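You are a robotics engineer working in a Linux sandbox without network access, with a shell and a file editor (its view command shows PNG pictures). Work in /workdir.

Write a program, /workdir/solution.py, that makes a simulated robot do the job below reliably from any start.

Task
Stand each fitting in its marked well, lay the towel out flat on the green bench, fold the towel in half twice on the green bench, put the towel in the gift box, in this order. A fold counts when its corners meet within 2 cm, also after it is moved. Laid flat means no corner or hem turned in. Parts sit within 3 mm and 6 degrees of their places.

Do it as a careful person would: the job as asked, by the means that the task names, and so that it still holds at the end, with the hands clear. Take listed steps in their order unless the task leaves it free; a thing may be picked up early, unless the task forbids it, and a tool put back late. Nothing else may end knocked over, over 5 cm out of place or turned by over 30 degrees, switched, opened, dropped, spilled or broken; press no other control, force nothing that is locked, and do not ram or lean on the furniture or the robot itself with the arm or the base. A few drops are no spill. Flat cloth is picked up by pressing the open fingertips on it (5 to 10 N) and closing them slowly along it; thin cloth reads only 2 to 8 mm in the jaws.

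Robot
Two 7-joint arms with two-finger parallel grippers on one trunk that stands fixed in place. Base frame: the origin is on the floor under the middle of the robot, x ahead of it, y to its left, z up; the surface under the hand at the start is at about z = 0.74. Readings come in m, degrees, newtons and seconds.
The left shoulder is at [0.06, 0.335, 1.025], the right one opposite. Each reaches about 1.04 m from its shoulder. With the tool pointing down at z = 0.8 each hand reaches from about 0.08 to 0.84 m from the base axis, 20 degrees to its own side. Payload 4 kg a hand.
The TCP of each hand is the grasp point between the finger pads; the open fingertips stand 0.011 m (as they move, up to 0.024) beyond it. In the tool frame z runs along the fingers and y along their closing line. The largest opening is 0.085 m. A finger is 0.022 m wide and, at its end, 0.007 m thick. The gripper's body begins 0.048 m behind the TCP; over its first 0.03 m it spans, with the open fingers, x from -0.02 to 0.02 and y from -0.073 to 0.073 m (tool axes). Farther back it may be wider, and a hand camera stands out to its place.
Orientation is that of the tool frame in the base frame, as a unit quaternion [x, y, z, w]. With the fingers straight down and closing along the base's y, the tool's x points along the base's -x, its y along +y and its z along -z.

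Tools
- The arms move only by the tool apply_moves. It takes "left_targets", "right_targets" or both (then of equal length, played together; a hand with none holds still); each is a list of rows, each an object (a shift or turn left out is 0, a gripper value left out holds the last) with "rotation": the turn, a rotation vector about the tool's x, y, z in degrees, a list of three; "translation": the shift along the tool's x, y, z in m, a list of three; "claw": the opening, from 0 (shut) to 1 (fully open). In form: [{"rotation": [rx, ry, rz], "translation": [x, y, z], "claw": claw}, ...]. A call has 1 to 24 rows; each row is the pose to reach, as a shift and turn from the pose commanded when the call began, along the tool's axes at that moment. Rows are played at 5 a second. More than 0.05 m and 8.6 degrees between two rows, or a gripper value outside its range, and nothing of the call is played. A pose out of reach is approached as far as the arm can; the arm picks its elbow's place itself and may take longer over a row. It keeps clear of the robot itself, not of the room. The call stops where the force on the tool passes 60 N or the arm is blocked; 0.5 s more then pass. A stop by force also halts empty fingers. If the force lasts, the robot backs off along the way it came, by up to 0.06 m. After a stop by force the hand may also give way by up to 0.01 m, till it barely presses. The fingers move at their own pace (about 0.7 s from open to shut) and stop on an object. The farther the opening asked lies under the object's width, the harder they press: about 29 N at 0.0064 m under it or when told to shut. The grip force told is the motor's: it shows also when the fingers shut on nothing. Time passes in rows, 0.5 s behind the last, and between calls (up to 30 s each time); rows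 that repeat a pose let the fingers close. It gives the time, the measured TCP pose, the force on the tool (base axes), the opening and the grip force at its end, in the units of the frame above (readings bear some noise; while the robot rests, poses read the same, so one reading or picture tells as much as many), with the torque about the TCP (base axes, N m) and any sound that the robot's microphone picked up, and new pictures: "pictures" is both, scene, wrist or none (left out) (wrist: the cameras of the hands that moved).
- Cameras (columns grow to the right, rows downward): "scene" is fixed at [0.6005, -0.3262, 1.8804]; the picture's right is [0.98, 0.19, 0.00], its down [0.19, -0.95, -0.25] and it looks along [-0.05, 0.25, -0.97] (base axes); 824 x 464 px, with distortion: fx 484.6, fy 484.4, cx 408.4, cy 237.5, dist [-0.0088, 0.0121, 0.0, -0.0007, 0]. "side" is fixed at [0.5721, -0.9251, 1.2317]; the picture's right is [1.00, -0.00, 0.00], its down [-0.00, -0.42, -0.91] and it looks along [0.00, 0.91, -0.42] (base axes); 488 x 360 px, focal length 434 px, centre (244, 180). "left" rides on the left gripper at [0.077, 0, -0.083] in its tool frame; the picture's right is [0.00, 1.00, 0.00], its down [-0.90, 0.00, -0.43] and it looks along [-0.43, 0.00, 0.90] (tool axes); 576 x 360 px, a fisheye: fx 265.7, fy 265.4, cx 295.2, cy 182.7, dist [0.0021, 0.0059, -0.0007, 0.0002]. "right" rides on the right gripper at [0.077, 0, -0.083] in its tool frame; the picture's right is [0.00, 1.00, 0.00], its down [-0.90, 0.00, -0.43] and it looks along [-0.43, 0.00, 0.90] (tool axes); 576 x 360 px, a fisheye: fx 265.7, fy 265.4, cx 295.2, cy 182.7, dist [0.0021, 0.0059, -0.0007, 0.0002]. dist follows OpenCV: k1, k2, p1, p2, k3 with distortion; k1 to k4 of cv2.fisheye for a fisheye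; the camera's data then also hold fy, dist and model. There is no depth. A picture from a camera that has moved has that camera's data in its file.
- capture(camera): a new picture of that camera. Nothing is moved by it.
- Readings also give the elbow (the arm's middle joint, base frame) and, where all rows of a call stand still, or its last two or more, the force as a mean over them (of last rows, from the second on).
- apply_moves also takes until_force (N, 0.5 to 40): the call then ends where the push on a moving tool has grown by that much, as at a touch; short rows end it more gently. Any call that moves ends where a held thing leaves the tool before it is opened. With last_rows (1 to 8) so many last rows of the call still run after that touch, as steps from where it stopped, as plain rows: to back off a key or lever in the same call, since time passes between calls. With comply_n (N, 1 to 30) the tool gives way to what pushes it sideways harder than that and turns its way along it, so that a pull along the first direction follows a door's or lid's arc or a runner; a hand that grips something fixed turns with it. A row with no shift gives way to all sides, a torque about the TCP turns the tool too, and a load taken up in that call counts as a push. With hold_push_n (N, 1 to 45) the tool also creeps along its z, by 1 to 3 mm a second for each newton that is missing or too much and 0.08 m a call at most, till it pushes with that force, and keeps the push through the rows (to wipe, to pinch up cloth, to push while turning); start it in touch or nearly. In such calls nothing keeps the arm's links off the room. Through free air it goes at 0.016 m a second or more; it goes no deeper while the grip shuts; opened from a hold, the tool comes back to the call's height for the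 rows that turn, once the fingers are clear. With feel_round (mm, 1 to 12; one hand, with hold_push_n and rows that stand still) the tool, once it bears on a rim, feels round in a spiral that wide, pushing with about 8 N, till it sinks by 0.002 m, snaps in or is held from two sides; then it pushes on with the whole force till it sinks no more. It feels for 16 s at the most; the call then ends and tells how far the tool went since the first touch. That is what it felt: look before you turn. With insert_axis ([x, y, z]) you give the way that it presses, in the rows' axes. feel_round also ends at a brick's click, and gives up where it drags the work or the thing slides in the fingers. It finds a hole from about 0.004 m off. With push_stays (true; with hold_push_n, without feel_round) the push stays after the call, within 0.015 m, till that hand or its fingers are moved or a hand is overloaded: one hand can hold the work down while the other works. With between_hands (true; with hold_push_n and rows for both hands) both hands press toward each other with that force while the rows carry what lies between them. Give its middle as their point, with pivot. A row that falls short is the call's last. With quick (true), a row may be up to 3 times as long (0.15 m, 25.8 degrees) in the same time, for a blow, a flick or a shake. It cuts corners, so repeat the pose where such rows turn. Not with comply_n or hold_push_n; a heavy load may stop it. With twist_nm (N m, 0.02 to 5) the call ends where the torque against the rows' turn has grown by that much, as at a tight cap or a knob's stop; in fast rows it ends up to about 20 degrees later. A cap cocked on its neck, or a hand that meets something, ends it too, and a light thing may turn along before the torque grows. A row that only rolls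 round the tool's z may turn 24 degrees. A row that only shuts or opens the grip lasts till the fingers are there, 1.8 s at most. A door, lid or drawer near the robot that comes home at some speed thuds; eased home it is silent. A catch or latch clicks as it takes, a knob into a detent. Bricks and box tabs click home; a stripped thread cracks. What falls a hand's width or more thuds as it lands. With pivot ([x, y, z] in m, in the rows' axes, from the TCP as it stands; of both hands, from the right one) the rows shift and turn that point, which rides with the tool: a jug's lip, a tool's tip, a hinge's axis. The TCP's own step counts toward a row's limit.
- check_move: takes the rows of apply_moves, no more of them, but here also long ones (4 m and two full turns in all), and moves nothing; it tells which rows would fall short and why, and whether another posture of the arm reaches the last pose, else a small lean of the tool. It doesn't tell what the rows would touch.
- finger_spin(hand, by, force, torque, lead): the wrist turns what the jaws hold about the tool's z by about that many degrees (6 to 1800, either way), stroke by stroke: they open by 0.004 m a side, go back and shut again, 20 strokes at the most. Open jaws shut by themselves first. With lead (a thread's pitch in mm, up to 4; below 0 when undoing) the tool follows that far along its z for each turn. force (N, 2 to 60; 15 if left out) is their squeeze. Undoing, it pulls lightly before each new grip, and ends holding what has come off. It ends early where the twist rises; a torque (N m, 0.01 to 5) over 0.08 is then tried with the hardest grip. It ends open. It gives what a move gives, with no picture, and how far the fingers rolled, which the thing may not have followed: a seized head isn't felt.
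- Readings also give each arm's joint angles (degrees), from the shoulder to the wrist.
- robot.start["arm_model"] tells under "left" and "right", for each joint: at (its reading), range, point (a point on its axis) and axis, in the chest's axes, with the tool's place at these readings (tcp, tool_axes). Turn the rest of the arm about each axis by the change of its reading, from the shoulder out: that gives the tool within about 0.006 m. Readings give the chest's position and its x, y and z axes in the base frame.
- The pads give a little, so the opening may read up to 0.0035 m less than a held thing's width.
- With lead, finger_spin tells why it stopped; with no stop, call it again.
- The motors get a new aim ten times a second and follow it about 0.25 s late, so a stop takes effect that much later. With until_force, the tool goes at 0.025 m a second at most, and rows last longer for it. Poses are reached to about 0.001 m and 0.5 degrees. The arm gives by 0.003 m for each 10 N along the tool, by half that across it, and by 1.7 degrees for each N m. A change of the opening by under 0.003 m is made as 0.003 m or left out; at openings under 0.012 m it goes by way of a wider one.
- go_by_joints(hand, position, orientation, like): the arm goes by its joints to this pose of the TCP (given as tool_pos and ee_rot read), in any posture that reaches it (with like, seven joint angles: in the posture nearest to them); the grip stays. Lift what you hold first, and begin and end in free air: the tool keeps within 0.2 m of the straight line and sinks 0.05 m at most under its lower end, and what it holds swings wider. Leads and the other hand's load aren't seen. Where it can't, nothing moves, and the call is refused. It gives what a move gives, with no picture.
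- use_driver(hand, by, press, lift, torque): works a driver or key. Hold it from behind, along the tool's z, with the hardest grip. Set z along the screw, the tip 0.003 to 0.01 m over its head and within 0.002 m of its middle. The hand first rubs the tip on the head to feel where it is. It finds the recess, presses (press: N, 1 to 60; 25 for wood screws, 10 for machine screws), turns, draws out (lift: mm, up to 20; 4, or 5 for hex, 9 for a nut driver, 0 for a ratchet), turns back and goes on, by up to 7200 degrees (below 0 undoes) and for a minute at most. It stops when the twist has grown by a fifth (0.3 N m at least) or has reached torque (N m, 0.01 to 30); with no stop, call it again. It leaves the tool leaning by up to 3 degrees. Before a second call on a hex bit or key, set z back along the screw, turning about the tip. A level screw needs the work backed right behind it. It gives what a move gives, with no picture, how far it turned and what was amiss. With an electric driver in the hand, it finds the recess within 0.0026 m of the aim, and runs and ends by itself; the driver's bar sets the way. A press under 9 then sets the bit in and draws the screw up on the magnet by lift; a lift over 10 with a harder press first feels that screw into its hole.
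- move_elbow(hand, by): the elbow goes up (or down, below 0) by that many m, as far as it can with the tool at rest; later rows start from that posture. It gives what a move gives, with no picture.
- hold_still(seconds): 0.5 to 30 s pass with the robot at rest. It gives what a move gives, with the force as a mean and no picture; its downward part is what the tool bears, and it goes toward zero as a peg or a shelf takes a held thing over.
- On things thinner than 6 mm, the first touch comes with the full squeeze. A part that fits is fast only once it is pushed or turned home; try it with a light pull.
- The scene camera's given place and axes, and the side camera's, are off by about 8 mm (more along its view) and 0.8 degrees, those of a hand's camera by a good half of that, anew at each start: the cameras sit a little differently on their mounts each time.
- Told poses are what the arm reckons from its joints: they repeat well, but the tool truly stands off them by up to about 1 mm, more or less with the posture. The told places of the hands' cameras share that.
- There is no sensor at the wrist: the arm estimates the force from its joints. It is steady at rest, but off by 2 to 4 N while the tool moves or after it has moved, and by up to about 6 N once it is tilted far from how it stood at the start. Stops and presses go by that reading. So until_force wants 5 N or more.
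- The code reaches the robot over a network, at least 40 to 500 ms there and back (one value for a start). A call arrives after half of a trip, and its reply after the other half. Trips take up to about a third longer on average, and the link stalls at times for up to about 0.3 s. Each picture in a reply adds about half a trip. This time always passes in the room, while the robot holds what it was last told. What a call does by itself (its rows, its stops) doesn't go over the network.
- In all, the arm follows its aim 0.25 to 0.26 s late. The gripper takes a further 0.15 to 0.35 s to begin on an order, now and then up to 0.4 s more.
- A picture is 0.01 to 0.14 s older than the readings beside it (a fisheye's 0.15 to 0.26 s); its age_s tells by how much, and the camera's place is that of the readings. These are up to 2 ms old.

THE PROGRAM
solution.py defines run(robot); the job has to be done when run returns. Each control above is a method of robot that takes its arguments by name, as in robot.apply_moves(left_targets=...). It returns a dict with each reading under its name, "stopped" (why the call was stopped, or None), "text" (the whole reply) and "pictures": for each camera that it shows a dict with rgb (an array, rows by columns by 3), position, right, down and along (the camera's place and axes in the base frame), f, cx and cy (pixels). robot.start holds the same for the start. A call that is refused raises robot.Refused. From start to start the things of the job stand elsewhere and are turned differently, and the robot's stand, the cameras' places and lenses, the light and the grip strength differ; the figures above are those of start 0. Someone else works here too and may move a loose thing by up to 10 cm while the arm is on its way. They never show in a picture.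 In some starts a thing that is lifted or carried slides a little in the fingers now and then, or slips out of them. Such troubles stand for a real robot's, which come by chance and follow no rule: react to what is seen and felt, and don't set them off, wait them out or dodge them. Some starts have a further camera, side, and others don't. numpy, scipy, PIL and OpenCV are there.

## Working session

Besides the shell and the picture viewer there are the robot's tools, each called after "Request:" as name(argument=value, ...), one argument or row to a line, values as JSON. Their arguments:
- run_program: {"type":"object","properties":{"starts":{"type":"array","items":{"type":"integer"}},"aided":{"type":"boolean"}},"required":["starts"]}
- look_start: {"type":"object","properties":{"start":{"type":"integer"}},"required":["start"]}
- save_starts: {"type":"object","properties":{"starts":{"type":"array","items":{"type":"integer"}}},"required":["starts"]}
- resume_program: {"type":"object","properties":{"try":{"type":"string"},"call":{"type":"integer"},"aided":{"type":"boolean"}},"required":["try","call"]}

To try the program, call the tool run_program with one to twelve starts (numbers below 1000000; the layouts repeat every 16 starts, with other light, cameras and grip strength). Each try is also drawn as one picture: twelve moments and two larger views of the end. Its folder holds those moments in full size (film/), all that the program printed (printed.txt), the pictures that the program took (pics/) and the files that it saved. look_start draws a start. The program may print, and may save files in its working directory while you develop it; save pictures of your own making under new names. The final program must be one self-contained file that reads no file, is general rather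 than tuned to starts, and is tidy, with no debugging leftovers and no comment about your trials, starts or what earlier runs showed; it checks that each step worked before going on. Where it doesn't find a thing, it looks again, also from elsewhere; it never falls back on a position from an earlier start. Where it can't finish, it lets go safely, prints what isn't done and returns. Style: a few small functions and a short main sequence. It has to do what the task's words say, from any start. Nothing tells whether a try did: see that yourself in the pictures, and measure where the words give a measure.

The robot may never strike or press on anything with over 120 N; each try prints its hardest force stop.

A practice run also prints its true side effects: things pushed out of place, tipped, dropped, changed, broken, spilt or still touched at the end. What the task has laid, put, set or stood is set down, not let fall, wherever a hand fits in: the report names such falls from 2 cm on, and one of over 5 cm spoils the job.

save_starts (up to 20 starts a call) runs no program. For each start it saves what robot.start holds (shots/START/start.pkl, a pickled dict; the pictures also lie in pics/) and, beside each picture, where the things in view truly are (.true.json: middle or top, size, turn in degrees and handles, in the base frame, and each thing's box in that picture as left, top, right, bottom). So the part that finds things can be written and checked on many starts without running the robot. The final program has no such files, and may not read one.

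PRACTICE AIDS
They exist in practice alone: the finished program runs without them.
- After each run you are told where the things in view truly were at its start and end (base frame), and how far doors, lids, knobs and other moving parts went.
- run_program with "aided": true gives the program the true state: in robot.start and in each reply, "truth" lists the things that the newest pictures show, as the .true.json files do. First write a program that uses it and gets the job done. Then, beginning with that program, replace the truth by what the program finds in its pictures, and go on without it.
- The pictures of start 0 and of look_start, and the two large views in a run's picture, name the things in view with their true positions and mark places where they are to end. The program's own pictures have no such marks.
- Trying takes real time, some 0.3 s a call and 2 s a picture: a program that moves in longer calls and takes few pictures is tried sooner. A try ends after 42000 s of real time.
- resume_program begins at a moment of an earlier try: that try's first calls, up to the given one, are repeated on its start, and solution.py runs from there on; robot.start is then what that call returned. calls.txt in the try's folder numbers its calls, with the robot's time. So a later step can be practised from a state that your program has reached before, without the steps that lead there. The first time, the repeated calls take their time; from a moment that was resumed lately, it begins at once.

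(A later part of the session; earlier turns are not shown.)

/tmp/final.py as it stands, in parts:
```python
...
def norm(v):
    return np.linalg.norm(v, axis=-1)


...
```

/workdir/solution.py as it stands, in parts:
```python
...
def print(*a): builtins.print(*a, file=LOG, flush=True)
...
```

```bash
cd /workdir; cat dev/p5*.py dev/p6*.py
```

```text
# ---------------------------------------------------------------- handling the towel

TOWEL = np.array([0.27, 0.4])
HANG_Z = 1.39
SKIM = np.array([(1.45, 1.1), (1.0, 0.94), (0.6, 0.74), (0.28, 0.42), (0.08, 0.14), (0, 0)])
DRAG = np.array([(1.45, 1.05), (1.2, 0.8), (0.8, 0.55), (0.4, 0.32), (0.1, 0.12), (0, 0)])
HIGH = np.array([(1.0, 2.2), (1.0, 1.0), (0, 0)])
OVER_RIM = np.array([(1.35, 1.27), (0.81, 0.84), (0.16, 0.24), (0, 0)])


def holds(rig, hands):
    return all(0.0012 < rig.width(hand) < 0.04 for hand in hands)


def reaching(arm, xy, z, heading, tilt=0.0):
    """A pose for the fingertips at a place, the fingers leaning outward as much as the arm needs."""
    outward, scored = along(arm.azimuth(xy) - heading), []
    for lean in (0, 10, -10, 20, -20, 30, 40, 50, 60, 70):
        pose = pose_at(xy, z, heading, tilt + lean * outward[0], lean * outward[1])
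        scored.append((min(arm.slack(arm.posture(pose), NOTHING), 0.06) - abs(lean) * 5e-4, pose))
    return max(scored, key=lambda entry: entry[0])[1]


def scan(rig, hand, site, centre, distance=0.42):
    """The towel's outline, from two pictures round a place and more of what these don't show."""
    outline = Outline([rig.look_at(hand, centre + (shift, 0), distance) for shift in (0.0, -0.3 * distance)], site.bench)
    for turn in (0, 30):
        if outline.hidden.any():
            spot = np.minimum(outline.line[outline.hidden][0], site.bench[1] - 0.12)
            outline = Outline([*outline.views, rig.look_at(hand, spot, 0.35, turn)], site.bench)
    return outline


def pinch_pose(arm, xy, closing, heading=None, onward=np.zeros(6)):
    """A pose with both fingertips on the bench that closes along a direction and leaves room for a move onward."""
    wanted = arm.azimuth(xy) if heading is None else heading
    nearest = wanted + wrap(bearing(closing) + 90 - wanted, 180)
    headings = [nearest, nearest - np.sign(nearest - wanted) * 180][:1 + (heading is None)]
    poses = (pose_at(xy, BENCH_Z, turn, tilt) for turn in headings for tilt in (0, 10, -10, 20, -20, 30, -30))
    slack, way = arm.first_fit(([shifted(pose, z=0.11), pose, pose + onward] for pose in poses),
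                               0.03 if heading is None else 0.012)
    if slack < 0:
        raise Mishap("the towel is out of reach")
    return way[1]


def pinch(rig, grasps, opening, force=7, step=0.0):
    """Presses the open fingertips down and closes them along the cloth; a grasp is a hand's pose and its drift meanwhile.

    At the edge of a stack the hand leans, so that the finger behind slides a step lower, on the bench.
    """
    def stance(hand, tip, share=0.0, up=0.0):
        pose, drift = grasps[hand]
        lean = np.sign(drift @ along(pose[3] + 90)) * step / max(opening * (1 - share) + 0.007, 0.042)
        return pose_at(tip[:2] + share * drift, tip[2] + up, *pose[3:5], np.degrees(lean))

    for hand, (pose, _) in grasps.items():
        aim = pose[:3] + axes_of(pose)[:, 2] * FINGERTIP
        rig.travel(hand, stance(hand, aim, up=0.11), [stance(hand, aim)], opening)
        rig.move({hand: stance(hand, aim, up=0.035)}, opening, step=0.025, rest=1)
        rig.move({hand: stance(hand, aim, up=-0.012)}, step=0.005, until_force=6)
    shares = np.r_[0, 0, np.linspace(0, 1, 9)]
    rig.move({hand: [stance(hand, rig.tip(hand), share) for share in shares] for hand in grasps},
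             opening * (1 - np.r_[shares[1:], 1]), hold_push_n=force)
    if max(rig.width(hand) for hand in grasps) > 0.03:
        rig.stay(grasps, 0.0, hold_push_n=force)
    rig.move({hand: pose_at(rig.tip(hand), rig.tip(hand)[2] + 0.008, *pose[3:5]) for hand, (pose, _) in grasps.items()})
    if not holds(rig, grasps):
        raise Mishap("the pinch took no cloth")


def carry(rig, ways, step=0.04, rest=0):
    rig.make_room(ways)
    if rig.move(ways, step=step, rest=rest, ease=True) or not holds(rig, ways):
        raise Mishap("the towel left a hand")


def release(rig, hands, opening=0.04):
    rig.stay(hands, opening)
    rig.lift(hands, 0.09)


def unpinch(rig, hand, opening, drift, force=6):
    """Sets a pleat down and spreads it out again with the fingertips."""
    rig.move({hand: shifted(rig.pose(hand), z=-0.03)}, step=0.004, until_force=5)
    touch = rig.pose(hand)
    shares = np.linspace(0, 1, 9)[1:]
    rig.move({hand: [shifted(touch, share * np.array(drift)) for share in np.r_[0, shares]]},
             np.r_[0.006 + (opening - 0.006) * shares, opening], hold_push_n=force)
    rig.lift([hand], 0.06)


def hang(rig, site, hand):
    """Lifts the towel with one hand till it hangs free."""
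    arm, tip = rig.arms[hand], rig.tip(hand)
    start = np.r_[np.minimum(tip[:2], arm.walls - 0.19), max(tip[2], 1.05), rig.pose(hand)[3]]
    end = np.r_[site.hanging, HANG_Z, arm.azimuth(site.hanging)]
    stations = np.linspace(start, end, 4) if tip[2] < 1.05 else [end]
    carry(rig, {hand: [reaching(arm, station[:2], *station[2:]) for station in stations]})


def facing(arm, place, back=0.0, aside=0.0, tilt=75):
    """A pose with the fingers nearly level, for taking cloth that hangs at a place."""
    heading = arm.azimuth(place) + (45 if arm.side < 0 else -33)
    xy = place[:2] - back * along(heading) - aside * arm.side * along(heading + 90)
    return pose_at(xy, place[2], heading, tilt, point=(0, 0, 0.008))


def find_lowest(rig, hand, guess):
    """The lowest tip of the hanging towel from two sides, or None."""
    rays, under = [], rig.tip(OTHER[hand])[:2]
    for aside, up in ((-0.045, 0.0), (0.045, 0.03)):
        rig.move({hand: facing(rig.arms[hand], guess + (0, 0, up), 0.12, aside)})
        rays.append(hanging_tips(rig.look(hand), guess[:2]))
    met = [meeting(pair) for pair in itertools.product(*rays)]
    met = [(place[2] + 5 * miss, place) for place, miss in met if miss < 0.012 and norm(place[:2] - under) < 0.16]
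    return min(met, key=lambda entry: entry[0])[1] if met else None


def take_lowest(rig, hand):
    """Takes the lowest tip of the towel that hangs from the other hand; gives the span between the hands."""
    arm, upper = rig.arms[hand], OTHER[hand]
    guess = np.r_[rig.tip(upper)[:2], 1.0]
    rig.travel(hand, facing(arm, guess, 0.12, -0.045), grip=OPEN)
    for attempt in range(6):
        tip = find_lowest(rig, hand, guess)
        if tip is None or tip[2] > 1.08:
            if rig.tip(upper)[2] > 1.15:
                carry(rig, {upper: shifted(rig.pose(upper), z=-0.1)})
            continue
        settled, guess = norm(tip - guess) < 0.02 or attempt > 3, np.r_[tip[:2], max(tip[2], 0.88)]
        if settled:
            rig.move({hand: [facing(arm, guess + (0, 0, 0.022), back) for back in (0.07, 0)]}, step=0.02, rest=1)
            rig.stay([hand], 0.0)
            if holds(rig, [hand]):
                return norm(rig.tip(upper) - rig.tip(hand))
            rig.move({hand: facing(arm, guess, 0.12)}, OPEN)
    raise Mishap("the hanging corner wasn't caught")


def half_level(rig, lower, span):
    """Where the fingertips go to turn the cloth between an upper and a lower hand half way to level."""
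    middle, slope = (rig.tip("left") + rig.tip("right")) / 2, 35 if lower == "right" else -35
    return {hand: middle + arm.side * span / 2 * np.r_[0, along(slope)] for hand, arm in rig.arms.items()}


def hand_over(rig, site, lower, span):
    """Brings both hands to one height, and lets the towel hang from the one that was the lower."""
    upper, places = OTHER[lower], half_level(rig, lower, 0.9 * span)
    level = {hand: np.r_[site.hanging + (0, arm.side * min(0.4 * span, 0.1)), 1.27] for hand, arm in rig.arms.items()}
    carry(rig, {hand: [facing(arm, place[hand], tilt=65) for place in (places, level)] for hand, arm in rig.arms.items()})
    rig.stay([upper], OPEN)
    retreat = {upper: [facing(rig.arms[upper], level[upper] - (0, 0, down), 0.1) for down in (0.03, 0.15)]}
    rig.make_room(retreat)
    rig.move(retreat)
    hang(rig, site, lower)


def lay(rig, ends, way, drop, headings, tilt=0.0, low=0.012, path=SKIM):
    """Lifts the towel till it hangs by a drop, and draws it out one way as the hands come down to their ends."""
    top = BENCH_Z + max(drop + 0.05, drop * path[0, 1])

    def poses(hand):
        arm, here, heading = rig.arms[hand], rig.tip(hand), rig.pose(hand)[3]
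        start = ends[hand] - drop * path[0, 0] * way
        shift = start - here[:2]
        middle = here[:2] + shift / 2
        if len(ends) > 1:
            apart = here[:2] - rig.tip(OTHER[hand])[:2] + ends[hand] - ends[OTHER[hand]]
            middle += unit(apart) * (norm(ends["left"] - ends["right"]) / 2 - norm(apart) / 4)
        there = [(np.minimum(here[:2], arm.walls - 0.14), top, heading)] if min(rig.tip(held)[2] for held in ends) < 0.85 else []
        there += [(middle, (max(here[2], top) + top) / 2, (heading + headings[hand]) / 2), (start, top, headings[hand])]
        down = [(ends[hand] - drop * short * way, BENCH_Z + max(drop * up, low), headings[hand]) for short, up in path]
        return [[reaching(arm, *station, tilt) for station in leg] for leg in (there, down)]

    ways = {hand: poses(hand) for hand in ends}
    carry(rig, {hand: ways[hand][0] for hand in ends}, rest=2)
    carry(rig, {hand: ways[hand][1] for hand in ends}, step=0.03)


def lay_between(rig, end, way, drop, span=None, headings=None, line=90, **options):
    """Lays the towel toward a bearing with both hands, the line from right to left turned to another."""
    apart = (rig.tip("left") - rig.tip("right"))[:2]
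    half = (span or norm(apart)) / 2 * along(line)
    headings = {**{hand: rig.pose(hand)[3] + wrap(line - bearing(apart)) for hand in HANDS}, **(headings or {})}
    lay(rig, {"left": end + half, "right": end - half}, along(way), drop, headings, **options)


# ---------------------------------------------------------------- laying flat, folding, boxing

def survey_towel(rig, site):
    """The towel's outline, with both hands out of the way."""
    rig.park("right")
    return scan(rig, "left", site, site.middle)


def has_size(outline, size, under, over):
    """Whether an outline is a full rectangle of about some size."""
    if outline.area < 0.9 * size.prod():
        return False
    found = outline.rectangle()[2]
    return (found > size - under).all() and (found < size + over).all() and abs(outline.area / found.prod() - 1) < 0.05


def is_flat(outline):
    """Whether the outline has the towel's size, four square corners and sides of full length."""
    if not has_size(outline, TOWEL, (0.012, 0.022), 0.012):
        return False
    corners = np.array([corner.point for corner in outline.corners() if corner.clean])
    least = np.repeat(TOWEL - (0.014, 0.022), 2)
    return len(corners) == 4 and (np.sort(norm(corners - np.roll(corners, 1, 0))) > least).all()


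def pinch_tip(rig, hand, outline, tip):
    """Takes a narrow tip of the towel by closing across it."""
    inward = unit(outline.grid.xy[outline.mask & (norm(outline.grid.xy - tip) < 0.06)].mean(0) - tip)
    pose = pinch_pose(rig.arms[hand], tip + 0.028 * inward, along(bearing(inward) + 90))
    pinch(rig, {hand: (pose, 0.005 * inward)}, 0.07)


def pinch_corner(rig, hand, corner, toward):
    """Takes a corner by a pleat across the edge that leads toward a place."""
    held, other = sorted(corner.edges, key=lambda edge: edge @ (corner.point - toward))
    pose = pinch_pose(rig.arms[hand], corner.point + 0.025 * held + 0.016 * other, held, 0)
    pinch(rig, {hand: (pose, 0.015 * held)}, 0.034)


def open_edge(outline, last_x, helped):
    """The corners, by hand, of a long edge with no cloth over it, or None; the edge laid last serves only if that helped."""
    found, shortest = [], 0.27 if outline.area > 0.72 * TOWEL.prod() else 0.33
    for corner, partner in itertools.permutations(outline.corners(), 2):
        line = partner.point - corner.point
        if corner.clean and shortest < norm(line) < 0.425 and abs(line[1]) > 0.24 and (corner.edges @ unit(line)).max() > 0.87:
            shown = outline.hem(corner.point, partner.point)
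            again = abs(corner.point[0] + line[0] / 2 - last_x) < 0.1
            if shown > 0.55 and (helped or not again):
                merit = min(shown, 0.9) + 0.15 * partner.clean + min(norm(line), 0.38) - 0.22 * again
                found.append((merit, line[1] > 0, (corner, partner)))
    if not found:
        return None
    _, leftward, pair = max(found, key=lambda entry: entry[0])
    return dict(zip(HANDS, pair[::-1] if leftward else pair))


def spread_by_edge(rig, site, outline, corners):
    """Lifts the towel by the corners of a long edge and draws it out; gives where along x that edge ends."""
    square = [hand for hand, corner in corners.items() if corner.clean or corner.angle > 70]
    for hand, corner in corners.items():
        if hand in square:
            pinch_corner(rig, hand, corner, corners[OTHER[hand]].point)
        else:
            pinch_tip(rig, hand, outline, corner.point)
    left, right = (corner.point for corner in corners.values())
    away = cross(left - right, outline.middle - right) > 0
    span = norm(rig.tip("left") - rig.tip("right"))
    if len(square) == 2:
        span = min(span + 0.025, TOWEL[1] - 0.082)
    end = site.middle + (0.14 if away else -0.135, 0)
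    lay_between(rig, end, 0 if away else 180, 0.25, span, path=DRAG)
    for hand, arm in rig.arms.items():
        if hand in square:
            unpinch(rig, hand, 0.04, (0, 0.02 * arm.side))
        else:
            release(rig, [hand])
    return end[0]


def spread_heap(rig, site, outline, attempt, again):
    """Hangs the towel from hand to hand till two opposite corners are held, and lays it down by them."""
    tips = sorted(outline.corners(), key=lambda c: c.angle / 3000 - norm(c.point - outline.middle) - 0.1 * c.clean)
    tips = [corner.point for corner in tips[:2]] + [outline.line[norm(outline.line - outline.middle).argmax()]]
    pinch_tip(rig, "left", outline, tips[attempt % len(tips)])
    hang(rig, site, "left")
    span = 0
    for turn, lower in enumerate(("right", "left") * 2):
        before, span = span, take_lowest(rig, lower) - 0.005
        if span > 0.405 and (turn or not again) or span > 0.34 and before > 0.27 or turn == 3:
            break
        hand_over(rig, site, lower, span)
    places = half_level(rig, lower, span)
    carry(rig, {hand: reaching(arm, places[hand][:2], places[hand][2], arm.azimuth(places[hand]))
                for hand, arm in rig.arms.items()})
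    lay_between(rig, site.middle + (0.13, -0.01), 0, 0.23, min(span, 0.385), {"left": -90, "right": 90}, low=0.025)
    release(rig, HANDS)


def fetch_towel(rig, site):
    """Brings the towel back to the free part of the bench from wherever it lies."""
    rig.park("left")
    for spot in (site.box[:2], site.hanging, site.box[:2] + (0.25, 0)):
        outline = scan(rig, "right", site, spot)
        free = in_compartment(site.box, outline.grid.xy, -0.045) | ~in_box(site.box, outline.grid.xy, 0.045)
        depth = ndimage.distance_transform_edt(outline.mask) * outline.grid.cell * free
        if depth.max() > 0.01:
            place = outline.grid.place(np.unravel_index(depth.argmax(), depth.shape))
            pinch(rig, {"right": (pinch_pose(rig.arms["right"], place, along(90)), np.zeros(2))}, 0.07, 10)
            lay(rig, {"right": site.middle - (0.06, 0.05)}, along(180), 0.2, {"right": 45}, low=0.03, path=HIGH)
            release(rig, ["right"], 0.06)
            return
    raise Mishap("the towel isn't in sight")


def set_down(rig, site, hands):
    span = norm(rig.tip("left") - rig.tip("right")) if len(hands) > 1 else 0.0
    for z in (1.2, BENCH_Z + 0.04):
        rig.move({hand: reaching(rig.arms[hand], site.middle + (0, rig.arms[hand].side * span / 2), z,
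                                 rig.arms[hand].azimuth(site.middle)) for hand in hands})


def recover(rig, site):
    """Takes empty hands away, and sets down the cloth that the others still hold."""
    held = [hand for hand in HANDS if holds(rig, [hand])]
    for hand in (hand for hand in HANDS if hand not in held):
        with contextlib.suppress(Mishap):
            rig.stay([hand], OPEN)
            rig.lift([hand], max(0.9 - rig.tip(hand)[2], 0.0))
            rig.park(hand)
    if held:
        with contextlib.suppress(Mishap):
            if max(rig.tip(hand)[2] for hand in held) > 0.8:
                set_down(rig, site, held)
        with contextlib.suppress(Mishap):
            release(rig, held)


def lay_flat(rig, site, anew):
    """Spreads the towel till it lies flat, anew by its far edge even if it does so already; gives its outline."""
    last_x, areas, fresh = site.middle[0] - TOWEL[0] / 2, [], False
    for attempt in range(30):
        try:
            outline = survey_towel(rig, site)
            if is_flat(outline) and (attempt or not anew):
                return outline
            if outline.area < 0.01 or in_box(site.box, outline.line, -0.01).any():
                fetch_towel(rig, site)
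                continue
            areas.append(outline.area / TOWEL.prod())
            stuck = len(areas) > 3 and max(areas[-2:]) < min(max(areas[:-2]) + 0.02, 0.9) or len(areas) > 7
            promising = areas[-1] > (0.38 if fresh else 0.72) and not stuck
            helped = len(areas) < 2 or areas[-1] > areas[-2] + 0.02
            corners, again, fresh = promising and open_edge(outline, last_x, helped), fresh, False
            if corners:
                last_x = spread_by_edge(rig, site, outline, corners)
            else:
                last_x, areas = np.inf, []
                spread_heap(rig, site, outline, attempt // 2, again)
                fresh = True
        except Mishap:
            recover(rig, site)
    raise Failed("the towel isn't flat")


def scoop(rig, edges, outward, plies, heading=0, onward=np.zeros(6)):
    """Takes all plies at a place on an edge with each hand: the inner finger stays, the outer one sweeps the edge in."""
    opening = {1: 0.04, 2: 0.06, 4: 0.08}[plies]
    poses = {hand: pinch_pose(rig.arms[hand], edge - (opening / 2 - 0.008) * outward, outward, heading, onward)
             for hand, edge in edges.items()}
    pinch(rig, {hand: (pose, -0.45 * opening * outward) for hand, pose in poses.items()},
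          opening, 7 if plies == 1 else 11, 0.0034 * plies)
    if min(map(rig.width, edges)) < 0.0038:
        raise Mishap("the hem isn't held as a loop")


def fold_over(rig, edges, goals, outward, plies, heading, lean=0):
    """Carries an edge over in an arc, sets it on the opposite one and sweeps it flat; a lean gives more reach.

    Two plies that don't read as a loop in the jaws have ridden up a finger: their flap is shorter, so they go farther.
    """
    reach = max(norm(goals[hand] - edge) for hand, edge in edges.items()) + 0.03
    scoop(rig, edges, outward, plies, heading, np.r_[-reach * outward, 0.07, 0, 0, lean])
    starts = {hand: (rig.tip(hand), rig.pose(hand)[3:5]) for hand in edges}

    def arc(hand, stations, farther=0.0):
        tip, angles = starts[hand]
        way = goals[hand] - edges[hand] + (2 * (edges[hand] - tip[:2]) @ outward + 0.009 - farther) * outward
        return [pose_at(tip[:2] + share * way, tip[2] + up * norm(way), *angles, share * lean) for share, up in stations]

    carry(rig, {hand: arc(hand, ((0.05, 0.1), (0.5, 0.39))) for hand in edges}, 0.02)
    farther = 0.011 if plies == 2 and not 0.0079 < rig.width("left") < 0.009 else 0.0
    carry(rig, {hand: arc(hand, ((0.85, 0.21), (1, 0.046)), farther) for hand in edges}, 0.02)
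    rig.stay(edges, 0.04)
    rig.move({hand: [shifted(rig.pose(hand), -0.06 * outward, up) for up in (0.003, 0.07)] for hand in edges}, step=0.012)


def fold_lengthwise(rig, site, outline):
    """Carries the near long edge over to the far one, a little to the right: the second fold draws it back."""
    corners = np.array(sorted((corner.point for corner in outline.corners() if corner.clean), key=lambda xy: xy[0]))
    near, far = (pair[np.argsort(-pair[:, 1])] for pair in (corners[:2], corners[2:]))
    leftward = unit((near + far)[0] - (near + far)[1])
    outward = along(bearing(leftward) + 90)
    span = norm(near[0] - near[1]) - 0.1
    spans = span, min(norm(far[0] - far[1]) - 0.1, span + 0.008) - 0.006
    edges, goals = ({hand: pair.mean(0) + (arm.side * length / 2 - shift) * unit(pair[0] - pair[1])
                     for hand, arm in rig.arms.items()} for pair, length, shift in zip((near, far), spans, (0, 0.005)))
    for hand, beyond in zip(HANDS, (0.001, 0.011)):
        goals[hand] -= beyond * outward
    fold_over(rig, edges, goals, outward, 1, -90, 15)


def fold_across(rig, site, outline):
    """Carries the left end of the doubled towel over to the right end, by the towel's own length: plies may stick out."""
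    (left, outward), (right, _) = outline.end(1), outline.end(-1)
    fold_over(rig, {"left": left}, {"left": left + 0.397 * unit(right - left)}, outward, 2, 0)


def box_towel(rig, site, outline):
    """Lifts the folded towel by its open end and lays it into the compartment."""
    follow_box(rig, site, len(WELL_KINDS))
    end, outward = outline.end(-1)
    scoop(rig, {"right": end}, outward, 4)
    way, tilt = along(site.box[2] + 180), rig.pose("right")[4]
    end = on_box(site.box, COMPARTMENT - (0.043, 0))
    lay(rig, {"right": end}, way, 0.15, {"right": site.box[2] - 90}, tilt, low=0.022, path=OVER_RIM)
    shifts = [shifted(rig.pose("right"), 0.025 * share * way) for share in (0.3, 0.6, 1, 1)]
    rig.move({"right": shifts}, [0.035, 0.05, 0.065])
    rig.lift(["right"], 0.09)


def square_up(rig, box, outline):
    """Slides the towel by its folded end till the layers of its open end lie against the box's wall."""
    own = from_box(box, outline.line) - COMPARTMENT
    side = np.percentile(own[:, 1], 10)
    front = own[own[:, 1] < side + 0.03, 0].min()
    slide = (front + COMPARTMENT_HALF[0] + 0.017) * along(box[2] + 180)
    spot = on_box(box, COMPARTMENT + (front + 0.15, np.clip(side + 0.06, -0.03, 0.03)))
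    pose = pinch_pose(rig.arms["right"], spot, along(box[2] + 90), 0, np.r_[slide, 0, 0, 0, 0])
    rig.travel("right", shifted(pose, z=0.1), [pose], 0.07)
    rig.move({"right": shifted(pose, z=0.045)}, 0.07, rest=1)
    rig.move({"right": pose}, step=0.004, until_force=6)
    rig.move({"right": shifted(rig.pose("right"), slide)}, step=0.004, rest=1)
    rig.lift(["right"], 0.08, step=0.015)


def corner_gap(rig, outline, side, folds):
    """How far apart the layers' corners lie at the folded towel's far left or far right corner."""
    centre, axes, size = outline.rectangle()
    inward = axes * np.sign(axes @ (-1, -side))[:, None]
    corner = centre - size / 2 @ inward
    return layer_gap(rig.look_at("left", corner + 0.015 * inward.sum(0), 0.28), corner, inward, CLOTH_Z + 0.005 * folds)


def is_folded(rig, outline, folds):
    """Whether the towel has the size that so many folds give it, and its corners meet.

    The first fold's right corners have to meet more closely, as the second fold hides them and adds its own error.
    """
    size, over, gaps = (TOWEL / (2, 1), 0.01, {1: 0.0205, -1: 0.013}) if folds == 1 else (TOWEL / 2, 0.016, {-1: 0.018})
    return has_size(outline, size, (0.01, 0.02), over) \
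        and all(corner_gap(rig, outline, side, folds) < gap for side, gap in gaps.items())


def settle_in_box(rig, site):
    """Squares the towel up in the box; tells whether it lies there folded."""
    for squared in (False, True):
        follow_box(rig, site, len(WELL_KINDS))
        outline = scan(rig, "right", site, site.box[:2], 0.33)
        if outline.area < 0.01 or not in_compartment(site.box, outline.line, 0.015).all():
            return False
        if squared:
            return has_size(outline, TOWEL / 2, (0.01, 0.025), (0.022, 0.012))
        square_up(rig, site.box, outline)


def fold_and_box(rig, site, outline):
    """Folds the flat towel twice and puts it in the box; tells whether all of that worked."""
    folds = 0
    for _ in range(6):
        try:
            (fold_lengthwise, fold_across, box_towel)[folds](rig, site, outline)
            if folds == 2:
                return settle_in_box(rig, site)
            folds += 1
        except Mishap:
            recover(rig, site)
            if not folds:
                return False
        outline = survey_towel(rig, site)
        if not is_folded(rig, outline, folds):
            return False
    return False


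def pack_towel(rig, site):
    """Flattens, folds and boxes the towel, from the start again if a fold comes out askew."""
    for attempt in range(8):
        with contextlib.suppress(Mishap):
            if fold_and_box(rig, site, lay_flat(rig, site, attempt > 0)):
                return
    raise Failed("the towel isn't folded twice and in the box")


def withdraw(rig):
    """Lowers what a hand still holds till it rests, lets go and parks both hands."""
    for hand in HANDS:
        with contextlib.suppress(Mishap, rig.robot.Refused):
            if holds(rig, [hand]):
                rig.move({hand: shifted(rig.pose(hand), z=BENCH_Z - rig.tip(hand)[2])}, step=0.005, until_force=6)
                release(rig, [hand])
            rig.park(hand)


def run(robot):
    rig = Rig(robot)
    undone = ["fittings in their wells", "towel folded and in the box"]
    try:
        site = survey(rig)
        stand_fittings(rig, site)
        undone.pop(0)
        pack_towel(rig, site)
    except (Failed, Mishap, robot.Refused) as trouble:
        print(f"Not done: {', '.join(undone)} ({trouble})")
    withdraw(rig)
```

```bash
cd /workdir; cat dev/p[0-9]_*.py > solution.py; python3 - <<'E'
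import ast,builtins,sys
src=open('solution.py').read()
t=ast.parse(src)
names={n.id for n in ast.walk(t) if isinstance(n,ast.Name) and isinstance(n.ctx,ast.Load)}
defd=set(dir(builtins))
for n in ast.walk(t):
    if isinstance(n,ast.Name) and isinstance(n.ctx,ast.Store): defd.add(n.id)
    elif isinstance(n,(ast.FunctionDef,ast.ClassDef)): defd.add(n.name)
    elif isinstance(n,ast.arg): defd.add(n.arg)
    elif isinstance(n,ast.Import): defd|={a.asname or a.name for a in n.names}
    elif isinstance(n,ast.ImportFrom): defd|={a.asname or a.name for a in n.names}
    elif isinstance(n,ast.ExceptHandler) and n.name: defd.add(n.name)
print('undefined',names-defd)
attrs={n.attr for n in ast.walk(t) if isinstance(n,ast.Attribute)}
print('unused',[n.name for n in ast.walk(t) if isinstance(n,(ast.FunctionDef,ast.ClassDef)) and n.name not in names|attrs])
E
mkdir -p dev/final1; cp dev/p[0-9]_*.py solution.py dev/final1/; (timeout 250 python3 /tmp/t9.py 0 e | tail -5; timeout 250 python3 /tmp/t9.py 0 f | tail -5)
```

```text
undefined set()
unused ['run', '__init__', '__init__', '__init__', '__init__', '__init__', '__init__']
   W t 59 0.049 unpinch<spread_by_edge
    lay<lay_between 0.006 jump8 ('l', [-8, 29, -10, 71, 5, 56, -105]) ('r', [24, 29, -8, 89, 3, 12, -24])
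   W t 61 0.006 lay<lay_between
   edge t 55 0.021 travel<pinch
   edge t 53 0.022 pinch<pinch_corner
   fold2 t 27 0.017 pinch<scoop
      True [  0.61   0.04   0.91 -28.76  25.     0.  ]
   gap2 t 6 0.052 travel<look_at
   box t 53 0.028 travel<look_at
   fetch t 33 0.034 travel<pinch
```

Request:
run_program(
  starts=[100,101,102,103,104,105,106,107,108,109,110,111],
)

```text
start 100: the program ran to its end; ended at 900 s after 414 calls; force stops 0; side effects: none; picture: runs/030_start100/film.png
truly, at the start (base frame, m): bath plug middle [0.692, 0.077, 0.757], turned -51.0 degrees; drain strainer middle [0.64, -0.077, 0.758], turned -99.0 degrees; suction hook middle [0.7, -0.19, 0.759], turned -103.0 degrees; suction hook middle [0.645, -0.291, 0.759], turned -110.0 degrees; towel middle [0.442, 0.174, 0.768], its own corners [[0.346, 0.248, 0.753], [0.447, 0.217, 0.743], [0.552, 0.208, 0.743], [0.385, 0.253, 0.761]], 19% lying open; green bench top [0.585, 0.02, 0.74], turned -90.0 degrees; gift box top [0.445, -0.158, 0.744], turned -90.0 degrees; gift box middle [0.445, -0.195, 0.757], turned -90.0 degrees
truly, at the end (base frame, m): bath plug middle [0.351, -0.288, 0.761], turned -14.0 degrees; drain strainer middle [0.411, -0.289, 0.762], turned -85.0 degrees; suction hook middle [0.53, -0.289, 0.763], turned -110.0 degrees; suction hook middle [0.471, -0.289, 0.763], turned -109.0 degrees; towel middle [0.417, -0.151, 0.757], its own corners [[0.334, -0.228, 0.764], [0.325, -0.222, 0.759], [0.332, -0.215, 0.752], [0.332, -0.213, 0.747]], 26% lying open; green bench top [0.585, 0.02, 0.74], turned -90.0 degrees; gift box top [0.445, -0.158, 0.744], turned -90.0 degrees; gift box middle [0.445, -0.195, 0.757], turned -90.0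 degrees

start 101: the program ran to its end; ended at 2035 s after 966 calls; force stops 0; side effects: none; picture: runs/030_start101/film.png
truly, at the start (base frame, m): bath plug middle [0.57, -0.116, 0.757], turned 45.0 degrees; drain strainer middle [0.643, -0.358, 0.758], turned -65.0 degrees; suction hook middle [0.676, -0.072, 0.759], turned -123.0 degrees; suction hook middle [0.585, -0.293, 0.759], turned 91.0 degrees; towel middle [0.423, 0.106, 0.763], its own corners [[0.371, 0.215, 0.755], [0.428, 0.147, 0.745], [0.566, 0.056, 0.748], [0.399, 0.171, 0.783]], 24% lying open; green bench top [0.485, 0.02, 0.74], turned -90.0 degrees; gift box top [0.345, -0.158, 0.744], turned -90.0 degrees; gift box middle [0.345, -0.195, 0.757], turned -90.0 degrees
truly, at the end (base frame, m): bath plug middle [0.252, -0.289, 0.761], turned 125.0 degrees; drain strainer middle [0.312, -0.289, 0.762], turned 37.0 degrees; suction hook middle [0.43, -0.29, 0.763], turned -169.0 degrees; suction hook middle [0.373, -0.289, 0.763], turned 154.0 degrees; towel middle [0.347, -0.157, 0.757], its own corners [[0.26, -0.222, 0.752], [0.263, -0.218, 0.747], [0.257, -0.226, 0.77], [0.249, -0.224, 0.756]], 25% lying open; green bench top [0.485, 0.02, 0.74], turned -90.0 degrees; gift box top [0.345, -0.158, 0.744], turned -90.0 degrees; gift box middle [0.345, -0.195, 0.757], turned -90.0 degrees
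Not done: towel folded and in the box (the gift box isn't found again)

start 102: the program ran to its end; ended at 1093 s after 506 calls; force stops 0; side effects: none; picture: runs/030_start102/film.png
truly, at the start (base frame, m): bath plug middle [0.736, -0.153, 0.757], turned -97.0 degrees; drain strainer middle [0.752, 0.04, 0.758], turned -19.0 degrees; suction hook middle [0.667, -0.018, 0.759], turned 104.0 degrees; suction hook middle [0.688, -0.304, 0.759], turned -154.0 degrees; towel middle [0.525, 0.089, 0.765], its own corners [[0.482, 0.19, 0.743], [0.532, 0.121, 0.743], [0.656, 0.035, 0.743], [0.497, 0.192, 0.76]], 20% lying open; green bench top [0.635, 0.02, 0.74], turned -90.0 degrees; gift box top [0.495, -0.158, 0.744], turned -90.0 degrees; gift box middle [0.495, -0.195, 0.757], turned -90.0 degrees
truly, at the end (base frame, m): bath plug middle [0.403, -0.288, 0.761], turned -165.0 degrees; drain strainer middle [0.463, -0.289, 0.762], turned -39.0 degrees; suction hook middle [0.581, -0.288, 0.763], turned 81.0 degrees; suction hook middle [0.523, -0.288, 0.763], turned -151.0 degrees; towel middle [0.465, -0.154, 0.757], its own corners [[0.376, -0.212, 0.756], [0.382, -0.229, 0.775], [0.383, -0.211, 0.747], [0.377, -0.214, 0.747]], 27% lying open; green bench top [0.635, 0.02, 0.74], turned -90.0 degrees; gift box top [0.496, -0.158, 0.744], turned -90.0 degrees; gift box middle [0.496, -0.195, 0.757], turned -90.0 degrees

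start 103: the program ran to its end; ended at 580 s after 269 calls; force stops 0; side effects: none; picture: runs/030_start103/film.png
truly, at the start (base frame, m): bath plug middle [0.589, 0.093, 0.757], turned 49.0 degrees; drain strainer middle [0.712, -0.037, 0.758], turned -49.0 degrees; suction hook middle [0.669, 0.057, 0.759], turned 3.0 degrees; suction hook middle [0.709, -0.173, 0.759], turned 51.0 degrees; towel middle [0.505, 0.227, 0.766], its own corners [[0.466, 0.33, 0.752], [0.51, 0.259, 0.745], [0.649, 0.183, 0.75], [0.473, 0.296, 0.779]], 22% lying open; green bench top [0.635, 0.12, 0.74], turned -90.0 degrees; gift box top [0.495, -0.058, 0.744], turned -90.0 degrees; gift box middle [0.495, -0.095, 0.757], turned -90.0 degrees
truly, at the end (base frame, m): bath plug middle [0.403, -0.189, 0.761], turned 63.0 degrees; drain strainer middle [0.462, -0.189, 0.762], turned -53.0 degrees; suction hook middle [0.581, -0.189, 0.763], turned -13.0 degrees; suction hook middle [0.522, -0.19, 0.763], turned 62.0 degrees; towel middle [0.466, -0.057, 0.757], its own corners [[0.383, -0.12, 0.752], [0.385, -0.123, 0.747], [0.376, -0.124, 0.769], [0.376, -0.126, 0.757]], 25% lying open; green bench top [0.635, 0.12, 0.74], turned -90.0 degrees; gift box top [0.495, -0.058, 0.744], turned -90.0 degrees; gift box middle [0.495, -0.095, 0.757], turned -90.0 degrees

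start 104: the program ran to its end; ended at 589 s after 282 calls; force stops 0; side effects: none; picture: runs/030_start104/film.png
truly, at the start (base frame, m): bath plug middle [0.648, 0.031, 0.757], turned -93.0 degrees; drain strainer middle [0.557, -0.078, 0.758], turned -97.0 degrees; suction hook middle [0.65, -0.161, 0.759], turned 119.0 degrees; suction hook middle [0.652, -0.375, 0.759], turned -91.0 degrees; towel middle [0.391, 0.192, 0.764], its own corners [[0.339, 0.301, 0.752], [0.401, 0.225, 0.743], [0.519, 0.104, 0.751], [0.382, 0.27, 0.767]], 22% lying open; green bench top [0.485, 0.02, 0.74], turned -90.0 degrees; gift box top [0.345, -0.158, 0.744], turned -90.0 degrees; gift box middle [0.345, -0.195, 0.757], turned -90.0 degrees
truly, at the end (base frame, m): bath plug middle [0.252, -0.289, 0.761], turned -21.0 degrees; drain strainer middle [0.312, -0.288, 0.762], turned -24.0 degrees; suction hook middle [0.373, -0.288, 0.763], turned 171.0 degrees; suction hook middle [0.431, -0.289, 0.763], turned -110.0 degrees; towel middle [0.319, -0.154, 0.757], its own corners [[0.231, -0.216, 0.753], [0.23, -0.219, 0.747], [0.235, -0.229, 0.774], [0.226, -0.215, 0.754]], 26% lying open; green bench top [0.485, 0.02, 0.74], turned -90.0 degrees; gift box top [0.345, -0.158, 0.744], turned -90.0 degrees; gift box middle [0.345, -0.195, 0.757], turned -90.0 degrees

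start 105: the program ran to its end; ended at 1229 s after 585 calls; force stops 0; side effects: none; picture: runs/030_start105/film.png
truly, at the start (base frame, m): bath plug middle [0.606, -0.322, 0.757], turned 67.0 degrees; drain strainer middle [0.675, -0.25, 0.758], turned 168.0 degrees; suction hook middle [0.628, -0.112, 0.759], turned -149.0 degrees; suction hook middle [0.789, -0.101, 0.759], turned 177.0 degrees; towel middle [0.497, 0.189, 0.773], its own corners [[0.404, 0.263, 0.758], [0.508, 0.223, 0.743], [0.604, 0.211, 0.743], [0.457, 0.27, 0.757]], 18% lying open; green bench top [0.585, 0.07, 0.74], turned -90.0 degrees; gift box top [0.445, -0.108, 0.744], turned -90.0 degrees; gift box middle [0.445, -0.145, 0.757], turned -90.0 degrees
truly, at the end (base frame, m): bath plug middle [0.352, -0.239, 0.761], turned 144.0 degrees; drain strainer middle [0.411, -0.239, 0.762], turned -159.0 degrees; suction hook middle [0.53, -0.239, 0.763], turned -158.0 degrees; suction hook middle [0.472, -0.24, 0.763], turned 142.0 degrees; towel middle [0.413, -0.101, 0.757], its own corners [[0.328, -0.162, 0.747], [0.326, -0.161, 0.752], [0.325, -0.155, 0.758], [0.329, -0.174, 0.775]], 26% lying open; green bench top [0.585, 0.07, 0.74], turned -90.0 degrees; gift box top [0.445, -0.108, 0.744], turned -90.0 degrees; gift box middle [0.445, -0.145, 0.757], turned -90.0 degrees

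start 106: the program ran to its end; ended at 1279 s after 636 calls; force stops 0; side effects: none; picture: runs/030_start106/film.png
truly, at the start (base frame, m): bath plug middle [0.622, -0.223, 0.757], turned -114.0 degrees; drain strainer middle [0.688, 0.052, 0.758], turned -93.0 degrees; suction hook middle [0.747, -0.215, 0.759], turned 21.0 degrees; suction hook middle [0.723, -0.072, 0.759], turned -9.0 degrees; towel middle [0.432, 0.233, 0.764], its own corners [[0.328, 0.307, 0.749], [0.455, 0.315, 0.743], [0.539, 0.272, 0.743], [0.369, 0.302, 0.77]], 23% lying open; green bench top [0.585, 0.12, 0.74], turned -90.0 degrees; gift box top [0.445, -0.058, 0.744], turned -90.0 degrees; gift box middle [0.445, -0.095, 0.757], turned -90.0 degrees
truly, at the end (base frame, m): bath plug middle [0.353, -0.191, 0.761], turned -40.0 degrees; drain strainer middle [0.412, -0.19, 0.762], turned -132.0 degrees; suction hook middle [0.53, -0.189, 0.763], turned 27.0 degrees; suction hook middle [0.472, -0.19, 0.763], turned -10.0 degrees; towel middle [0.412, -0.055, 0.759], its own corners [[0.326, -0.119, 0.764], [0.326, -0.122, 0.755], [0.326, -0.117, 0.75], [0.326, -0.109, 0.747]], 24% lying open; green bench top [0.585, 0.12, 0.74], turned -90.0 degrees; gift box top [0.445, -0.059, 0.744], turned -90.0 degrees; gift box middle [0.445, -0.096, 0.757], turned -90.0 degrees; banded plush roll middle [0.635, -0.6, 0.767], turned 0.0 degrees

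start 107: the program ran to its end; ended at 1072 s after 533 calls; force stops 0; side effects: none; picture: runs/030_start107/film.png
truly, at the start (base frame, m): bath plug middle [0.516, 0.043, 0.757], turned -132.0 degrees; drain strainer middle [0.625, 0.014, 0.758], turned -92.0 degrees; suction hook middle [0.688, -0.246, 0.759], turned -13.0 degrees; suction hook middle [0.734, -0.105, 0.759], turned 48.0 degrees; towel middle [0.4, 0.251, 0.764], its own corners [[0.345, 0.358, 0.758], [0.413, 0.284, 0.744], [0.527, 0.159, 0.752], [0.394, 0.315, 0.772]], 23% lying open; green bench top [0.535, 0.07, 0.74], turned -90.0 degrees; gift box top [0.395, -0.108, 0.744], turned -90.0 degrees; gift box middle [0.395, -0.145, 0.757], turned -90.0 degrees
truly, at the end (base frame, m): bath plug middle [0.303, -0.238, 0.761], turned -75.0 degrees; drain strainer middle [0.363, -0.239, 0.762], turned -42.0 degrees; suction hook middle [0.422, -0.237, 0.763], turned -37.0 degrees; suction hook middle [0.48, -0.236, 0.763], turned 13.0 degrees; towel middle [0.364, -0.103, 0.757], its own corners [[0.28, -0.171, 0.751], [0.285, -0.174, 0.747], [0.277, -0.177, 0.772], [0.277, -0.177, 0.755]], 25% lying open; green bench top [0.535, 0.07, 0.74], turned -90.0 degrees; gift box top [0.395, -0.107, 0.744], turned -90.0 degrees; gift box middle [0.395, -0.144, 0.757], turned -90.0 degrees

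start 108: the program ran to its end; ended at 2638 s after 1099 calls; force stops 0; side effects: none; picture: runs/030_start108/film.png
truly, at the start (base frame, m): bath plug middle [0.579, -0.004, 0.757], turned 45.0 degrees; drain strainer middle [0.645, -0.202, 0.758], turned 170.0 degrees; suction hook middle [0.706, -0.27, 0.759], turned -166.0 degrees; suction hook middle [0.651, -0.022, 0.759], turned 23.0 degrees; towel middle [0.451, 0.118, 0.768], its own corners [[0.43, 0.218, 0.743], [0.459, 0.146, 0.744], [0.556, 0.039, 0.743], [0.454, 0.215, 0.743]], 20% lying open; green bench top [0.535, 0.02, 0.74], turned -90.0 degrees; gift box top [0.395, -0.158, 0.744], turned -90.0 degrees; gift box middle [0.395, -0.195, 0.757], turned -90.0 degrees
truly, at the end (base frame, m): bath plug middle [0.302, -0.29, 0.761], turned -152.0 degrees; drain strainer middle [0.362, -0.29, 0.762], turned -134.0 degrees; suction hook middle [0.479, -0.289, 0.763], turned -167.0 degrees; suction hook middle [0.422, -0.29, 0.763], turned -27.0 degrees; towel middle [0.365, -0.155, 0.757], its own corners [[0.276, -0.217, 0.756], [0.276, -0.227, 0.775], [0.279, -0.212, 0.747], [0.28, -0.221, 0.752]], 26% lying open; green bench top [0.535, 0.02, 0.74], turned -90.0 degrees; gift box top [0.395, -0.158, 0.744], turned -90.0 degrees; gift box middle [0.395, -0.195, 0.757], turned -90.0 degrees

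start 109: the program ran to its end; ended at 773 s after 386 calls; force stops 0; side effects: none; picture: runs/030_start109/film.png
truly, at the start (base frame, m): bath plug middle [0.629, -0.171, 0.757], turned 11.0 degrees; drain strainer middle [0.663, 0.081, 0.758], turned -82.0 degrees; suction hook middle [0.797, -0.27, 0.759], turned 164.0 degrees; suction hook middle [0.68, 0.005, 0.759], turned -82.0 degrees; towel middle [0.52, 0.265, 0.765], its own corners [[0.51, 0.377, 0.744], [0.534, 0.3, 0.744], [0.635, 0.181, 0.747], [0.511, 0.37, 0.757]], 20% lying open; green bench top [0.585, 0.07, 0.74], turned -90.0 degrees; gift box top [0.445, -0.108, 0.744], turned -90.0 degrees; gift box middle [0.445, -0.145, 0.757], turned -90.0 degrees
truly, at the end (base frame, m): bath plug middle [0.35, -0.243, 0.761], turned 73.0 degrees; drain strainer middle [0.41, -0.243, 0.762], turned -72.0 degrees; suction hook middle [0.53, -0.245, 0.763], turned 170.0 degrees; suction hook middle [0.472, -0.243, 0.763], turned -98.0 degrees; towel middle [0.415, -0.114, 0.757], its own corners [[0.337, -0.178, 0.747], [0.326, -0.178, 0.749], [0.325, -0.175, 0.755], [0.326, -0.172, 0.77]], 26% lying open; green bench top [0.585, 0.07, 0.74], turned -90.0 degrees; gift box top [0.445, -0.113, 0.744], turned -91.0 degrees; gift box middle [0.445, -0.15, 0.757], turned -91.0 degrees

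start 110: the program ran to its end; ended at 1161 s after 565 calls; force stops 0; side effects: none; picture: runs/030_start110/film.png
truly, at the start (base frame, m): bath plug middle [0.636, -0.017, 0.757], turned -62.0 degrees; drain strainer middle [0.807, -0.263, 0.758], turned 7.0 degrees; suction hook middle [0.719, -0.023, 0.759], turned 145.0 degrees; suction hook middle [0.684, -0.108, 0.759], turned 148.0 degrees; towel middle [0.527, 0.106, 0.766], its own corners [[0.449, 0.195, 0.754], [0.541, 0.142, 0.743], [0.653, 0.102, 0.743], [0.497, 0.196, 0.756]], 20% lying open; green bench top [0.635, 0.02, 0.74], turned -90.0 degrees; gift box top [0.495, -0.158, 0.744], turned -90.0 degrees; gift box middle [0.495, -0.195, 0.757], turned -90.0 degrees
truly, at the end (base frame, m): bath plug middle [0.402, -0.29, 0.761], turned -147.0 degrees; drain strainer middle [0.463, -0.291, 0.762], turned 8.0 degrees; suction hook middle [0.521, -0.291, 0.763], turned 126.0 degrees; suction hook middle [0.58, -0.292, 0.763], turned 136.0 degrees; towel middle [0.466, -0.156, 0.757], its own corners [[0.376, -0.215, 0.747], [0.376, -0.227, 0.762], [0.396, -0.217, 0.747], [0.383, -0.223, 0.747]], 26% lying open; green bench top [0.635, 0.02, 0.74], turned -90.0 degrees; gift box top [0.495, -0.16, 0.744], turned -90.0 degrees; gift box middle [0.495, -0.197, 0.757], turned -90.0 degrees

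start 111: the program ran to its end; ended at 3334 s after 1553 calls; force stops 0; side effects: none; picture: runs/030_start111/film.png
truly, at the start (base frame, m): bath plug middle [0.584, -0.041, 0.757], turned -67.0 degrees; drain strainer middle [0.621, 0.132, 0.758], turned 148.0 degrees; suction hook middle [0.472, 0.042, 0.759], turned 46.0 degrees; suction hook middle [0.599, -0.18, 0.759], turned 157.0 degrees; towel middle [0.464, 0.247, 0.765], its own corners [[0.439, 0.353, 0.743], [0.474, 0.279, 0.743], [0.581, 0.171, 0.743], [0.465, 0.353, 0.743]], 21% lying open; green bench top [0.535, 0.07, 0.74], turned -90.0 degrees; gift box top [0.395, -0.108, 0.744], turned -90.0 degrees; gift box middle [0.395, -0.145, 0.757], turned -90.0 degrees
truly, at the end (base frame, m): bath plug middle [0.301, -0.239, 0.761], turned 15.0 degrees; drain strainer middle [0.361, -0.239, 0.762], turned -174.0 degrees; suction hook middle [0.48, -0.239, 0.763], turned 17.0 degrees; suction hook middle [0.422, -0.239, 0.763], turned 126.0 degrees; towel middle [0.367, -0.104, 0.757], its own corners [[0.275, -0.165, 0.756], [0.276, -0.177, 0.771], [0.282, -0.163, 0.747], [0.28, -0.169, 0.754]], 26% lying open; green bench top [0.535, 0.07, 0.74], turned -90.0 degrees; gift box top [0.395, -0.108, 0.744], turned -90.0 degrees; gift box middle [0.395, -0.145, 0.757], turned -90.0 degrees
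```

```bash
cd /workdir; cat > /tmp/end.py <<'E'
import numpy as np, itertools
D={
100:([[0.334,-0.228,0.764],[0.325,-0.222,0.759],[0.332,-0.215,0.752],[0.332,-0.213,0.747]],[(0.351,-0.288),(0.411,-0.289),(0.471,-0.289),(0.53,-0.289)],(0.445,-0.195,0)),
101:([[0.26,-0.222,0.752],[0.263,-0.218,0.747],[0.257,-0.226,0.77],[0.249,-0.224,0.756]],[(0.252,-0.289),(0.312,-0.289),(0.373,-0.289),(0.43,-0.29)],(0.345,-0.195,0)),
102:([[0.376,-0.212,0.756],[0.382,-0.229,0.775],[0.383,-0.211,0.747],[0.377,-0.214,0.747]],[(0.403,-0.288),(0.463,-0.289),(0.523,-0.288),(0.581,-0.288)],(0.496,-0.195,0)),
103:([[0.383,-0.12,0.752],[0.385,-0.123,0.747],[0.376,-0.124,0.769],[0.376,-0.126,0.757]],[(0.403,-0.189),(0.462,-0.189),(0.522,-0.19),(0.581,-0.189)],(0.495,-0.095,0)),
104:([[0.231,-0.216,0.753],[0.23,-0.219,0.747],[0.235,-0.229,0.774],[0.226,-0.215,0.754]],[(0.252,-0.289),(0.312,-0.288),(0.373,-0.288),(0.431,-0.289)],(0.345,-0.195,0)),
105:([[0.328,-0.162,0.747],[0.326,-0.161,0.752],[0.325,-0.155,0.758],[0.329,-0.174,0.775]],[(0.352,-0.239),(0.411,-0.239),(0.472,-0.24),(0.53,-0.239)],(0.445,-0.145,0)),
106:([[0.326,-0.119,0.764],[0.326,-0.122,0.755],[0.326,-0.117,0.75],[0.326,-0.109,0.747]],[(0.353,-0.191),(0.412,-0.19),(0.472,-0.19),(0.53,-0.189)],(0.445,-0.096,0)),
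107:([[0.28,-0.171,0.751],[0.285,-0.174,0.747],[0.277,-0.177,0.772],[0.277,-0.177,0.755]],[(0.303,-0.238),(0.363,-0.239),(0.422,-0.237),(0.48,-0.236)],(0.395,-0.144,0)),
108:([[0.276,-0.217,0.756],[0.276,-0.227,0.775],[0.279,-0.212,0.747],[0.28,-0.221,0.752]],[(0.302,-0.29),(0.362,-0.29),(0.422,-0.29),(0.479,-0.289)],(0.395,-0.195,0)),
109:([[0.337,-0.178,0.747],[0.326,-0.178,0.749],[0.325,-0.175,0.755],[0.326,-0.172,0.77]],[(0.35,-0.243),(0.41,-0.243),(0.472,-0.243),(0.53,-0.245)],(0.445,-0.15,-1)),
110:([[0.376,-0.215,0.747],[0.376,-0.227,0.762],[0.396,-0.217,0.747],[0.383,-0.223,0.747]],[(0.402,-0.29),(0.463,-0.291),(0.521,-0.291),(0.58,-0.292)],(0.495,-0.197,0)),
111:([[0.275,-0.165,0.756],[0.276,-0.177,0.771],[0.282,-0.163,0.747],[0.28,-0.169,0.754]],[(0.301,-0.239),(0.361,-0.239),(0.422,-0.239),(0.48,-0.239)],(0.395,-0.145,0)),
}
for s,(c,f,b) in D.items():
    c=np.array(c); a=np.radians(b[2]); R=np.array([[np.cos(a),np.sin(a)],[-np.sin(a),np.cos(a)]])
    w=np.array(b[:2])+np.c_[[-0.093,-0.033,0.027,0.085],[-0.094]*4]@R
    h=max(np.linalg.norm((p-q)[:2]) for p,q in itertools.combinations(c,2)); d=max(np.linalg.norm(p-q) for p,q in itertools.combinations(c,2))
    m=np.linalg.norm(c-c.mean(0),axis=1).max()
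    print(s,'horiz %.1f  3d %.1f  from-mean3d %.1f'%(h*1e3,d*1e3,m*1e3),'fit',np.round(np.linalg.norm(np.array(f)-w,axis=1)*1e3,1))
E
python3 /tmp/end.py; for s in 100 101 102 103 104 105 106 107 108 109 110 111; do echo $s $(cat runs/030_start$s/printed.txt | head -3); done; ls runs/030_start101 runs/030_start101/film; ls runs/030_start101/pics | tail
```

```text
100 horiz 15.1  3d 22.8  from-mean3d 12.5 fit [1.4 1.  1.  0. ]
101 horiz 15.2  3d 25.1  from-mean3d 14.2 fit [0. 0. 1. 1.]
102 horiz 18.0  3d 33.3  from-mean3d 22.7 fit [1. 0. 1. 1.]
103 horiz 9.5  3d 23.8  from-mean3d 13.4 fit [1. 0. 1. 1.]
104 horiz 16.6  3d 29.2  from-mean3d 19.9 fit [0.  1.  1.4 1. ]
105 horiz 19.4  3d 30.5  from-mean3d 20.3 fit [0. 1. 1. 0.]
106 horiz 13.0  3d 19.7  from-mean3d 10.4 fit [1.4 0.  0.  1. ]
107 horiz 8.5  3d 26.4  from-mean3d 16.1 fit [1.  1.4 1.  2. ]
108 horiz 15.3  3d 31.9  from-mean3d 19.2 fit [1. 1. 1. 1.]
109 horiz 12.5  3d 26.2  from-mean3d 15.4 fit [0.7 0.5 2.2 1.7]
110 horiz 22.4  3d 26.9  from-mean3d 14.6 fit [1. 1. 1. 1.]
111 horiz 15.2  3d 28.4  from-mean3d 16.5 fit [1. 1. 0. 0.]
100
101 Not done: towel folded and in the box (the gift box isn't found again)
102
103
104
105
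106
107
108
109
110
111
runs/030_start101:
calls.txt
film
film.png
pics
printed.txt
solution.py

runs/030_start101/film:
00_0s.png
01_48s.png
02_97s.png
03_195s.png
04_310s.png
05_478s.png
06_668s.png
07_831s.png
08_1029s.png
09_1413s.png
10_1742s.png
11_2035s.png
976_left.json
976_left.png
992_left.json
992_left.png
994_left.json
994_left.png
996_left.json
996_left.png
998_left.json
998_left.png
```

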